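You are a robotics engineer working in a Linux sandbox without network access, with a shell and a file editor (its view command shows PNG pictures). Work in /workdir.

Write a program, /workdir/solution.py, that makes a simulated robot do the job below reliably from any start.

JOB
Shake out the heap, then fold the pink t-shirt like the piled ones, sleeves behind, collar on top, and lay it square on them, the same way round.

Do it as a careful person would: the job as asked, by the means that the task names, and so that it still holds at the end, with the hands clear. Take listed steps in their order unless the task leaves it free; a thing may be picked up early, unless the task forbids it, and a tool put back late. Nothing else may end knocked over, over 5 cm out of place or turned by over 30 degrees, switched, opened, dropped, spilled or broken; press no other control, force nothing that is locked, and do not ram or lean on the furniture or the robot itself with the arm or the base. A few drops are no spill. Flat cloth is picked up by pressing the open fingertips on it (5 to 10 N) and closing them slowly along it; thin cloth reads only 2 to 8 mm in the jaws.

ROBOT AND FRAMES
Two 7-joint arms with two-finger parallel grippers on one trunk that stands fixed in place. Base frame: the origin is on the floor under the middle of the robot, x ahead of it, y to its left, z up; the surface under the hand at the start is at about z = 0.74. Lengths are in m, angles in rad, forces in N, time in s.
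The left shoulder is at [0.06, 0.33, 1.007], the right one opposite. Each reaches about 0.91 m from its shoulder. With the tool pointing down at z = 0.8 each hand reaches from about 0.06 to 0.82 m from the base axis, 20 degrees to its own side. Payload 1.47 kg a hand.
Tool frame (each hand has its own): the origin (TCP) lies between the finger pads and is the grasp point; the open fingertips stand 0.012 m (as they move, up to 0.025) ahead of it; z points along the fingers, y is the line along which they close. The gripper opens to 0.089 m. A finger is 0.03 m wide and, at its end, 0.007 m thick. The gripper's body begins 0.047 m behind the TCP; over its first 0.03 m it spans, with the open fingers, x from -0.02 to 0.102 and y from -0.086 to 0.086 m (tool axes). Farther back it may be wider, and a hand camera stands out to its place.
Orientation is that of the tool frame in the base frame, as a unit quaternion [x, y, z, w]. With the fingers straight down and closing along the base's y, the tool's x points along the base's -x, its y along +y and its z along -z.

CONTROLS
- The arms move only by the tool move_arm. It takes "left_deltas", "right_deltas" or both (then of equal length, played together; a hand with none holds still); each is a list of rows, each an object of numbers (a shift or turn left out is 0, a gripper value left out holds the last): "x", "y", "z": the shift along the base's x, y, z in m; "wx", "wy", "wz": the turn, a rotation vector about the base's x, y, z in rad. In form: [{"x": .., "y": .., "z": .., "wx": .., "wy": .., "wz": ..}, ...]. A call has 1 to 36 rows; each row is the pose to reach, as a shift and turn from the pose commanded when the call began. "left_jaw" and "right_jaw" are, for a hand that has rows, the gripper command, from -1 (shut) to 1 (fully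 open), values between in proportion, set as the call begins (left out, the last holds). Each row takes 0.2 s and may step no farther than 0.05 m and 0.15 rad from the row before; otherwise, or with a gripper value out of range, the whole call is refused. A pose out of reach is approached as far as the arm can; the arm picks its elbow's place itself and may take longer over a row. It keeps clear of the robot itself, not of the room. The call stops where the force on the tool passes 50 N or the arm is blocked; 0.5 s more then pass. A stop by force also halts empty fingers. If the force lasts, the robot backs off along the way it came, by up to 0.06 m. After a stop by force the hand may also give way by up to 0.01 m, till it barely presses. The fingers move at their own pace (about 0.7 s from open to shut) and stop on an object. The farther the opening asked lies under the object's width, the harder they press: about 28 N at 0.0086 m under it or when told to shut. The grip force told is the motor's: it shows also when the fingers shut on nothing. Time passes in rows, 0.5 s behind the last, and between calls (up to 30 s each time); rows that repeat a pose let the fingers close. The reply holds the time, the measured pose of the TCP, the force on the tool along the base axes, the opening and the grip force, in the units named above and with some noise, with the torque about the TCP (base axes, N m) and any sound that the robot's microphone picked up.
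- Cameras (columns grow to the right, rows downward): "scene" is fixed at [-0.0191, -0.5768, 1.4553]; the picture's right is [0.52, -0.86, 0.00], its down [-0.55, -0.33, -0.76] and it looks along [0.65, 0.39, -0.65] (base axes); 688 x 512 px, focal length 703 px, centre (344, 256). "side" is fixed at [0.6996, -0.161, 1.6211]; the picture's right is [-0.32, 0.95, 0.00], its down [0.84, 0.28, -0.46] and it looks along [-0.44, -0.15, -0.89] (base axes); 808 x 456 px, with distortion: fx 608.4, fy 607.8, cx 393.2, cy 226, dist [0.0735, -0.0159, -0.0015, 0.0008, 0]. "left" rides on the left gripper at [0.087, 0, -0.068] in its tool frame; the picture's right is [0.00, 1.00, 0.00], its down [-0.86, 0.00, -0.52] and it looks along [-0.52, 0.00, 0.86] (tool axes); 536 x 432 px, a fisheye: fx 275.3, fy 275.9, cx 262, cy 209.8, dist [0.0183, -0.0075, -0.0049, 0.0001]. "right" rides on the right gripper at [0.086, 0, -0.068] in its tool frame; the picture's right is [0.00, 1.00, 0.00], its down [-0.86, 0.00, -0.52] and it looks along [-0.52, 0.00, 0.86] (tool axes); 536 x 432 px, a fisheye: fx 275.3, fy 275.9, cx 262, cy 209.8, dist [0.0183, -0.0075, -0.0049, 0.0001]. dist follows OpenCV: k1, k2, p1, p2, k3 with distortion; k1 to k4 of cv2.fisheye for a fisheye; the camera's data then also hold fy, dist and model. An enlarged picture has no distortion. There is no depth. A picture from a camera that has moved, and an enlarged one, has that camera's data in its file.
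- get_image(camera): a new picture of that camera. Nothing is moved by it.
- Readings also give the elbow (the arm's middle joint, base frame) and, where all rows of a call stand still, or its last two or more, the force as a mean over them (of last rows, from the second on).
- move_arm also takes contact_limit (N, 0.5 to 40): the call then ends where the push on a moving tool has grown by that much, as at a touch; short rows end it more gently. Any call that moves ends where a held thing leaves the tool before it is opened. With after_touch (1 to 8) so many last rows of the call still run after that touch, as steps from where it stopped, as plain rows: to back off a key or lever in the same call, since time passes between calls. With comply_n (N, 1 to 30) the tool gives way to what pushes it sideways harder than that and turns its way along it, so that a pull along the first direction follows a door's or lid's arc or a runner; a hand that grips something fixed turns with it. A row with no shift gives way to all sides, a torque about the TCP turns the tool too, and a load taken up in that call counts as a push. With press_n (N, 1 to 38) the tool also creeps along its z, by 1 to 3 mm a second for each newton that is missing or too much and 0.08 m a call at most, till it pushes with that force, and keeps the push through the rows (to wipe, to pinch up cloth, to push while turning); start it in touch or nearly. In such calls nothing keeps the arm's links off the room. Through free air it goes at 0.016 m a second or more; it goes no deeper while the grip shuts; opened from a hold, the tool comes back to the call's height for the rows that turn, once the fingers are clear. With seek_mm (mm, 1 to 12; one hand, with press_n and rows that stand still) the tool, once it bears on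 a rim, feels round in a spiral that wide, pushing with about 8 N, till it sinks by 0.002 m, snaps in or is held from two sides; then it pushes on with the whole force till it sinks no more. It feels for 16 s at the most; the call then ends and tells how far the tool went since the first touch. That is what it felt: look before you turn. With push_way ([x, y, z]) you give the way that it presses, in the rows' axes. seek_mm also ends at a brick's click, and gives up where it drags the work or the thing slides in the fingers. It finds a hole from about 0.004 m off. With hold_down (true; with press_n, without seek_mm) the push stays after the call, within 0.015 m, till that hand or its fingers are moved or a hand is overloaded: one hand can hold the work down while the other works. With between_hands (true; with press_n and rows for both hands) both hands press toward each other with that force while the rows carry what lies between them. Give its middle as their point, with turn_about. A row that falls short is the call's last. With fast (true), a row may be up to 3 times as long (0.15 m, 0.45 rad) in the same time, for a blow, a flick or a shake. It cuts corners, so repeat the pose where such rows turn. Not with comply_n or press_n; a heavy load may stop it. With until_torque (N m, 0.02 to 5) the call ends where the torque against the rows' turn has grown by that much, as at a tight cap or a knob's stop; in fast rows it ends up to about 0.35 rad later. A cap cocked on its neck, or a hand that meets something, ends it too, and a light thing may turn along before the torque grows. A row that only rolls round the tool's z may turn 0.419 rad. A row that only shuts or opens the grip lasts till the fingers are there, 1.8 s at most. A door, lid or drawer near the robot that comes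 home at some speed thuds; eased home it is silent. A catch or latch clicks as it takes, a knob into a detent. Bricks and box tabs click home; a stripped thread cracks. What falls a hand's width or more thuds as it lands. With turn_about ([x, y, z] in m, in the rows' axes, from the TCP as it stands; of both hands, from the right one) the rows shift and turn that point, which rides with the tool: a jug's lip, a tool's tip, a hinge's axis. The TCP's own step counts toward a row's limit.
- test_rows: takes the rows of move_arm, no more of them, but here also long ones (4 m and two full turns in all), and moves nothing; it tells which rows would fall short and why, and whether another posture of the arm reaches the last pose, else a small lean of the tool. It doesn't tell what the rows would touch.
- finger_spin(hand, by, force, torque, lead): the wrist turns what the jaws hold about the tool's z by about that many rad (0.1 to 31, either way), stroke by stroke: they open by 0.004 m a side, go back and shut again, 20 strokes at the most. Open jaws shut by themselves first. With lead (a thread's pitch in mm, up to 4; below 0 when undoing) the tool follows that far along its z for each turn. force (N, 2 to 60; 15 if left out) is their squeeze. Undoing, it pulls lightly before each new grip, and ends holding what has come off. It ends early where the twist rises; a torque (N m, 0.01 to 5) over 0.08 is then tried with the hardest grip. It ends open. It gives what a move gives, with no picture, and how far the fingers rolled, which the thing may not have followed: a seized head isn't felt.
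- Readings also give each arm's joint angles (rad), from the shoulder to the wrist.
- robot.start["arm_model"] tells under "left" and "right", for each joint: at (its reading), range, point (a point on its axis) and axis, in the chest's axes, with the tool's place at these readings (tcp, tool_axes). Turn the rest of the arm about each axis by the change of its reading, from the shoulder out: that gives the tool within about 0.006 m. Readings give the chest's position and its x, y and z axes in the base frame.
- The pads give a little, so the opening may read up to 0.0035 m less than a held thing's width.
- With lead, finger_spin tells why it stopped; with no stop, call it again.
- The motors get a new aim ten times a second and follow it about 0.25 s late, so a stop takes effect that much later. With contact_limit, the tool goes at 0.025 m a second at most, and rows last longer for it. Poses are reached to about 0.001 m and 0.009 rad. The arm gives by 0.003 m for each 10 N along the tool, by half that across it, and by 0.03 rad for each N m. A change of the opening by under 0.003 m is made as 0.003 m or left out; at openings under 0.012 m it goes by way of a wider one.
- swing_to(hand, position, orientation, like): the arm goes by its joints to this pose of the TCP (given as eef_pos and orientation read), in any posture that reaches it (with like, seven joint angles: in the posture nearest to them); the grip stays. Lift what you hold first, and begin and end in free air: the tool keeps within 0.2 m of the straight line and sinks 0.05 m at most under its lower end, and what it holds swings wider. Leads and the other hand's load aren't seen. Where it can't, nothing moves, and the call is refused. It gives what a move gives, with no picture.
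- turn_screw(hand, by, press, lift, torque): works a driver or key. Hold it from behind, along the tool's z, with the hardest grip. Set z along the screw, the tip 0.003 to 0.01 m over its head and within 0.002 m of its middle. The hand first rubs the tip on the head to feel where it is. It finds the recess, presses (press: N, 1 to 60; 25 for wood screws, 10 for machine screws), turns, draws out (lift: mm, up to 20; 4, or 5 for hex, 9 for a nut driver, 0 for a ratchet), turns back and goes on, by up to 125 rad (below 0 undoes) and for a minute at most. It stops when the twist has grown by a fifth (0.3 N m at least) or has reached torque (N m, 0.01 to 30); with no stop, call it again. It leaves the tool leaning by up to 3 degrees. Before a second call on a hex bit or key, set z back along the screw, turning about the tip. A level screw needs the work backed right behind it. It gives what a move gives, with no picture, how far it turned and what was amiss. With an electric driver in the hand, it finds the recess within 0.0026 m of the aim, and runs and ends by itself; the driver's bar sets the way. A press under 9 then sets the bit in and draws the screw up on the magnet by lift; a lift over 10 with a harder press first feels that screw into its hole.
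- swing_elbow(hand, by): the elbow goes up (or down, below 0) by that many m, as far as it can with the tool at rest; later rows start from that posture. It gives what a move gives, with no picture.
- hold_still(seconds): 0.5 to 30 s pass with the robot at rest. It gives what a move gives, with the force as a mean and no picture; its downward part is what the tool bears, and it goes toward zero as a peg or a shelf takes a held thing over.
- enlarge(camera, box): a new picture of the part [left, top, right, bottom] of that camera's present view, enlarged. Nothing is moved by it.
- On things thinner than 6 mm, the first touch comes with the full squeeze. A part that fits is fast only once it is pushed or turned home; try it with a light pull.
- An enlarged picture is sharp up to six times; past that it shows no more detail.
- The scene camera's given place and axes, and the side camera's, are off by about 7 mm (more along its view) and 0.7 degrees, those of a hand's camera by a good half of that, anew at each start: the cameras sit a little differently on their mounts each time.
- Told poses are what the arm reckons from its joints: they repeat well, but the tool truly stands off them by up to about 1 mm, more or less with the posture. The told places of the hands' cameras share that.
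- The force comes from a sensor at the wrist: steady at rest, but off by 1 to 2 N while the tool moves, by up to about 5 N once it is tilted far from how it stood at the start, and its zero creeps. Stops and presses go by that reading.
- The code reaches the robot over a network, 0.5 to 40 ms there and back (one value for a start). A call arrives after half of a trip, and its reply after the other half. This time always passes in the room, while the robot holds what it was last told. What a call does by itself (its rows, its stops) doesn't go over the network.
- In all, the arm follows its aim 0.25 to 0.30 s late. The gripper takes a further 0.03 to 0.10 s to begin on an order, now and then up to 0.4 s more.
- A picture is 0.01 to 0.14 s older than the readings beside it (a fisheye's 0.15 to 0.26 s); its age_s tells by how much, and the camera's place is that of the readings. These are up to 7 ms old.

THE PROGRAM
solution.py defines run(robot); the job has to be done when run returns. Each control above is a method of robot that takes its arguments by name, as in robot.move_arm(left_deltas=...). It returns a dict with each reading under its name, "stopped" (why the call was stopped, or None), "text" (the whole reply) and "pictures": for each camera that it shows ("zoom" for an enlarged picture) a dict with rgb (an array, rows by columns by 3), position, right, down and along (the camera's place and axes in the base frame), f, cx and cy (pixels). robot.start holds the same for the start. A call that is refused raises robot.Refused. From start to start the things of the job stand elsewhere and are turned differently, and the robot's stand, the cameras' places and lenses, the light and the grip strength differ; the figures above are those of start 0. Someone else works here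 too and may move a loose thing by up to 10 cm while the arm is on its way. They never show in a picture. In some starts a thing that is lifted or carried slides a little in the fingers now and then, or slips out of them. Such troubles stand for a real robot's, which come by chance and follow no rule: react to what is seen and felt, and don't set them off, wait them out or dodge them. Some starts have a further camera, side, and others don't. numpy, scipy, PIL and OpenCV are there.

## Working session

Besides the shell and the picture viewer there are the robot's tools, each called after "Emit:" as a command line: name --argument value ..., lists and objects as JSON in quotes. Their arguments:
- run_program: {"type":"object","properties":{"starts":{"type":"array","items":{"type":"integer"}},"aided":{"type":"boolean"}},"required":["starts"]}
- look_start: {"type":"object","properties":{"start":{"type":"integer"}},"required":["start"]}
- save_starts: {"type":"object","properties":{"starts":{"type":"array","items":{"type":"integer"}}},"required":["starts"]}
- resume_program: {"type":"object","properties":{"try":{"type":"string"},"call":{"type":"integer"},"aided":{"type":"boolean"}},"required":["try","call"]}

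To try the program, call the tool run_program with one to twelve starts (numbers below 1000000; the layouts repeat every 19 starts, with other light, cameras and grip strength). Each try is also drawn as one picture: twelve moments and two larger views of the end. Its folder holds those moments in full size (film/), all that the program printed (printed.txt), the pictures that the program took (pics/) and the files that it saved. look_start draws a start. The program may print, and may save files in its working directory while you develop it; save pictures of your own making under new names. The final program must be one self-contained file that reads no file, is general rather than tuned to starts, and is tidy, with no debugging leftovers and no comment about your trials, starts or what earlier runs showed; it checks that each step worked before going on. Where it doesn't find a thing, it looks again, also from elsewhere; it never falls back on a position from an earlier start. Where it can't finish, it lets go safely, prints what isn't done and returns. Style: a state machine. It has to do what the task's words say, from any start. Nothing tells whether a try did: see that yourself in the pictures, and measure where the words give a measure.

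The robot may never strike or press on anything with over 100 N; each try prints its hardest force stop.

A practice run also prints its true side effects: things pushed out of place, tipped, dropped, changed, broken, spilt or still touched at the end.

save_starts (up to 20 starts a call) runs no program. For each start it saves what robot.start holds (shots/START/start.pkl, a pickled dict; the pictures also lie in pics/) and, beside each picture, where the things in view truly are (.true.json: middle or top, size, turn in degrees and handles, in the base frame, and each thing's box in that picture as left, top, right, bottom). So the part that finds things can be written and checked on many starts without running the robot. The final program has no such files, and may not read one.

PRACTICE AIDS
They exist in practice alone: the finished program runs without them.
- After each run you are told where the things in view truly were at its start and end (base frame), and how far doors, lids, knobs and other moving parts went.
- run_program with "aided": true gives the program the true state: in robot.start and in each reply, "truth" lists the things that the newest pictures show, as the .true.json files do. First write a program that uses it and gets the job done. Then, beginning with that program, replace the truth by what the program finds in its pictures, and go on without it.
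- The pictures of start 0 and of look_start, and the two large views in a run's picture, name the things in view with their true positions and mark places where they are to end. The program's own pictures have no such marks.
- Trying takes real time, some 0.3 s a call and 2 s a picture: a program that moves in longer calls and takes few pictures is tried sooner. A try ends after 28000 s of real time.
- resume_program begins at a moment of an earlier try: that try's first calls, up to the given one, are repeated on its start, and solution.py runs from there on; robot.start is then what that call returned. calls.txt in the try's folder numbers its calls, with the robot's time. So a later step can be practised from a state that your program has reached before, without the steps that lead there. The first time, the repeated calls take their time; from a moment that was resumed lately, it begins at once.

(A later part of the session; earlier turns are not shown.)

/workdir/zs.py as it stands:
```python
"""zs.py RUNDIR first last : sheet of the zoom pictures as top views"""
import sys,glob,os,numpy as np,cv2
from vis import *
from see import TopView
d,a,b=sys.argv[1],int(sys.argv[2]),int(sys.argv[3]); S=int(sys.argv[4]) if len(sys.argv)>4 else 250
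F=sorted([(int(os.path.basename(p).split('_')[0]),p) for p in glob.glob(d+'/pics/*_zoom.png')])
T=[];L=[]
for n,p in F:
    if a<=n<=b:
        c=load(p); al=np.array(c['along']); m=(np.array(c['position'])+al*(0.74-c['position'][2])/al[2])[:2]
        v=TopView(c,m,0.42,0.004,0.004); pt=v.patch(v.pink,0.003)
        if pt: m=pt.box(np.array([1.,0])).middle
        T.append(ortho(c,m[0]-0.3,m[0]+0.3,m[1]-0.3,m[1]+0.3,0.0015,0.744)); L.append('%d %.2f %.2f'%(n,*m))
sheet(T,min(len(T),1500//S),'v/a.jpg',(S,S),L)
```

View /workdir/v/b.jpg

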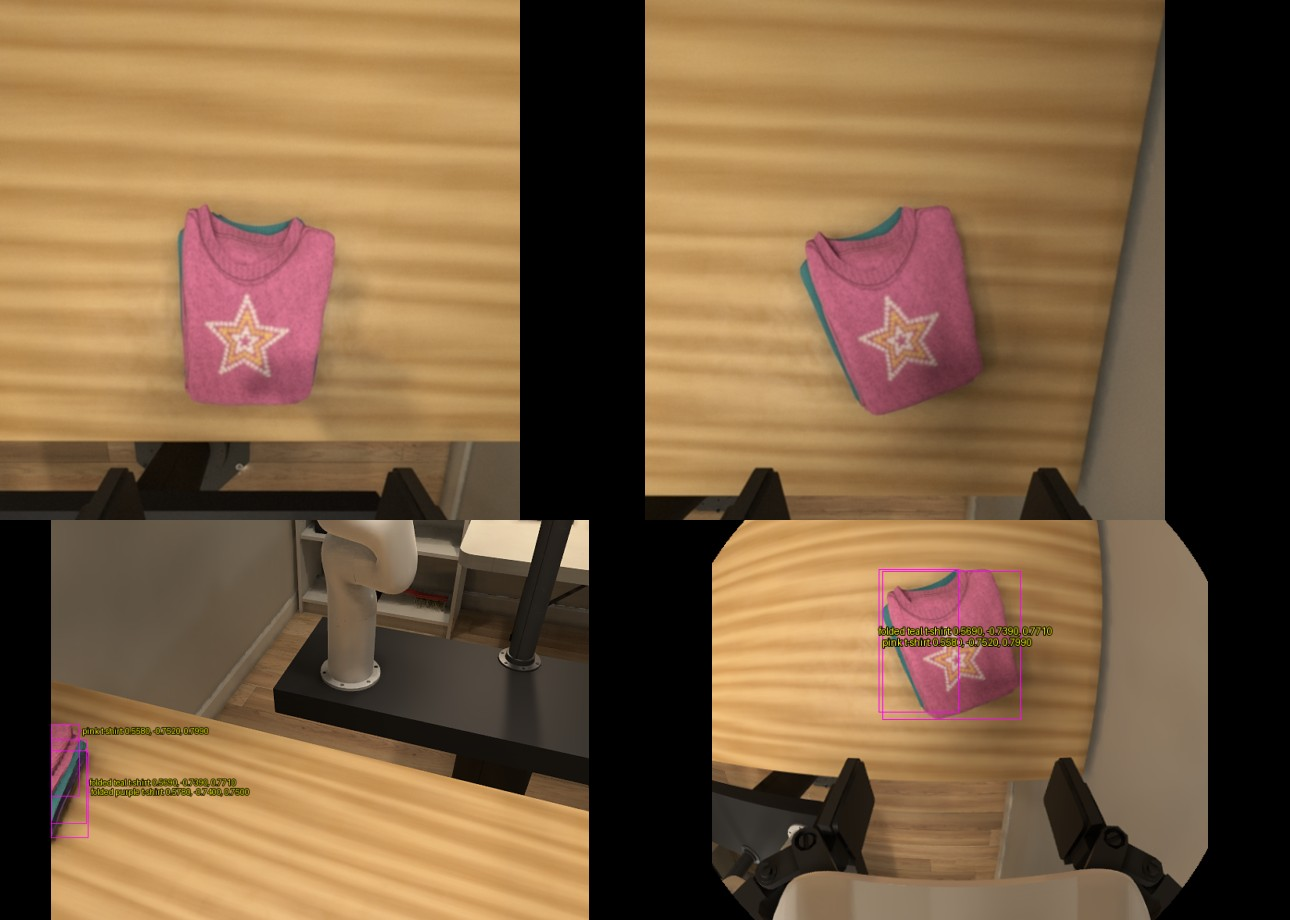

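```bash
cd /workdir; cmp solution.py runs/068_start211/solution.py && echo same; head -5 runs/068_start215/calls.txt; for d in runs/068_*; do echo "$d: $(grep -ci 'thud' $d/calls.txt) thuds; $(grep -c 'left the tool' $d/calls.txt) left"; done; grep -n "#" solution.py | grep -i "start\b\|trial\|run \|earlier\|tried\|debug\|todo" ; grep -n '"""' solution.py | grep -i "trial\|earlier\|debug\|starts"; grep -n "^import\|^from\|open(\|\.load\|imwrite\|print(" solution.py; sed -n 1,30p solution.py
```

```text
same
1 1.6 s swing_to
2 2.9 s swing_to
3 4.2 s swing_to
4 5.3 s swing_to
5 5.3 s test_rows
runs/068_start210: 0 thuds; 0 left
runs/068_start211: 0 thuds; 0 left
runs/068_start212: 0 thuds; 0 left
runs/068_start214: 0 thuds; 0 left
runs/068_start215: 0 thuds; 0 left
runs/068_start217: 0 thuds; 0 left
runs/068_start218: 0 thuds; 0 left
runs/068_start219: 0 thuds; 0 left
runs/068_start220: 0 thuds; 0 left
runs/068_start222: 0 thuds; 0 left
runs/068_start225: 0 thuds; 0 left
runs/068_start226: 0 thuds; 0 left
7:import collections
8:import copy
9:import enum
10:import itertools
11:import math
13:import cv2
14:import numpy as np
15:from scipy import ndimage
16:from scipy.spatial.transform import Rotation
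978:                print(f"{state.name}: {trouble}")
981:        print(f"Not done: the pink t-shirt lies on the pile, but {self.fault}." if self.fault
1363:            print("The shirt lies in the pile's way.")
1429:            print(f"The shirt is taken off the pile again: {self.fault}.")
1486:                print(f"While letting go: {trouble}")
1494:            print(f"While putting the pile back: {trouble}")
1496:        print(f"Not done: {state.name} failed too often.",
"""Shakes out a heaped pink t-shirt, folds it like the piled ones and lays it on the pile.

The shirt is drawn out, shaken between both hands and spread face up. Both sides are folded behind it, and the
strip is folded across as it is laid on the pile. A pile beyond the reach of the left hand is slid nearer for
that, and back afterwards. After each step the right hand's camera looks, and the next step is picked from that.
"""
import collections
import copy
import enum
import itertools
import math

import cv2
import numpy as np
from scipy import ndimage
from scipy.spatial.transform import Rotation

HANDS = ("left", "right")
OTHER = {"left": "right", "right": "left"}
SHOULDER = {"left": np.array([0.06, 0.33, 1.007]), "right": np.array([0.06, -0.33, 1.007])}
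TABLE_Z = 0.74
TIP = 0.025                 # the shut fingertips stand this far ahead of the TCP
FULL_GAP = 0.0888
FINGER_WIDTH = 0.03
CAMERA = (0.087, 0, -0.093)               # a hand's camera, in tool axes from the fingertips
UPPER_ARM, FOREARM = 0.2977, 0.351
REACH = 0.628               # shoulder to wrist, a little short of the stretched arm
CLEAR = 0.012               # least room between the two arms
BODY_X, BODY_Z = 0.125, 1.07              # the front and the top of the arms' bases
ELBOW_ROOM = 0.115          # the elbow's housing reaches this far to the right of its joint
```

```bash
cd /workdir; grep -n "def take" -A32 arms.py; grep -n "misses" arms.py; python zs.py runs/068_start215 540 640 250; cp v/a.jpg v/c.jpg; python zs.py runs/068_start220 0 240 200
```

```text
523:    def take(self, plans, gap=0.035, slack=0.01, force=7, least=0.0):
524-        """Pinches the cloth by the first plan that the arms can follow. Returns the rest of that plan.
525-
526-        A pinch that reads less than least has missed some layers and is made again.
527-        """
528-        for _, (above, pinch, *way) in plans[:5]:
529-            self.travel(above, gap)
530-            if self.prepare([pinch, *way]):
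531-                break
532-        else:
533-            raise Trouble("the arms cannot follow any plan")
534-        pile, top = self.room.pile, TABLE_Z + self.room.pile_height
535-        for pose in pinch.values():
536-            if pile.distance(pose[:2]) < 0.04:
537-                slack = max(slack, top + 0.012 - pose[2])
538-        for attempt in range(3):
539-            if attempt:
540-                self.release(backed(pinch, slack + 0.03), gap=gap)
541-            self.move(backed(pinch, slack), step=0.03)
542-            self.stay(pinch, 2 + round(slack / 0.0032), press_n=force + attempt)
543-            self.stay(pinch, gaps=dict.fromkeys(pinch, 0), press_n=force + attempt)
544-            if min(map(self.gap, pinch)) >= least:
545-                break
546-        self.misses += 1
547-        self.check_hold(pinch)
548-        self.misses = 0
549-        return way
550-
551-    def check_hold(self, hands):
552-        if not all(self.holds(hand) for hand in hands):
553-            raise Trouble("a hand holds no cloth")
554-
555-    def carry(self, *stations, **options):
387:        self.misses = 0             # pinches that have come up empty since the last good one
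546:        self.misses += 1
548:        self.misses = 0
```

View /workdir/v/c.jpg

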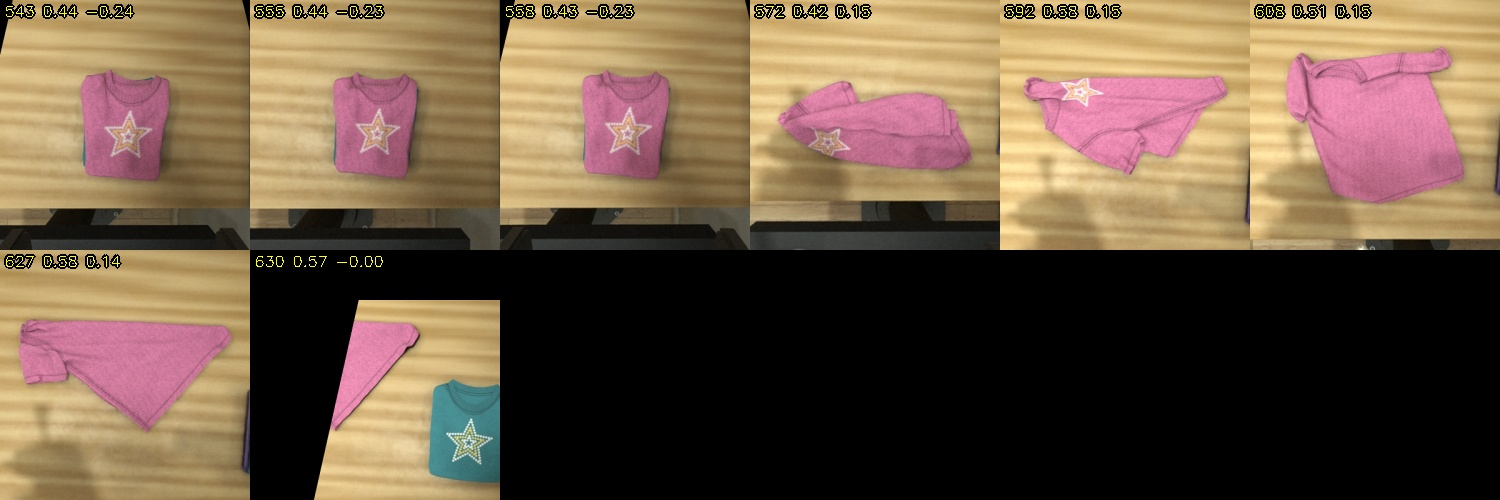

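View /workdir/v/a.jpg

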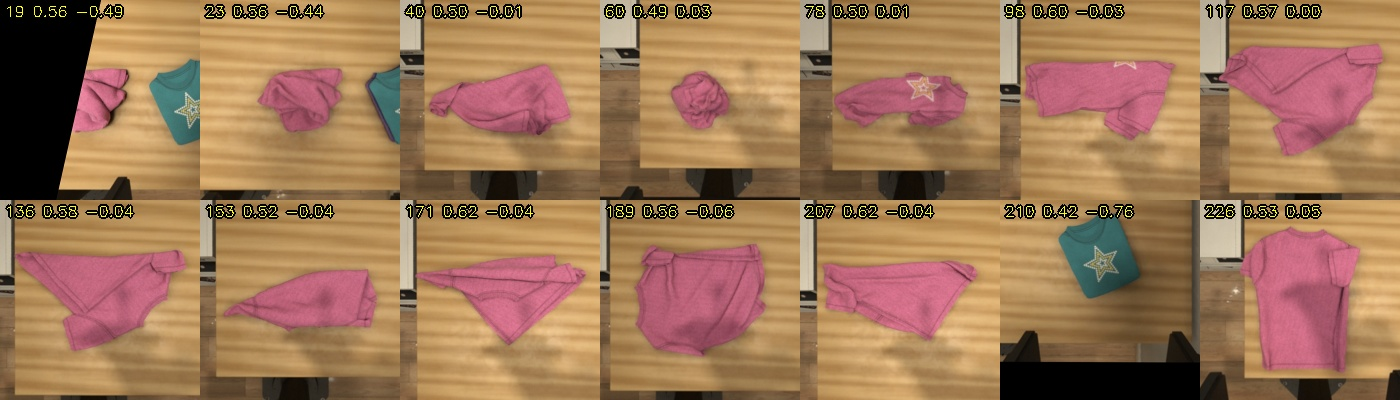

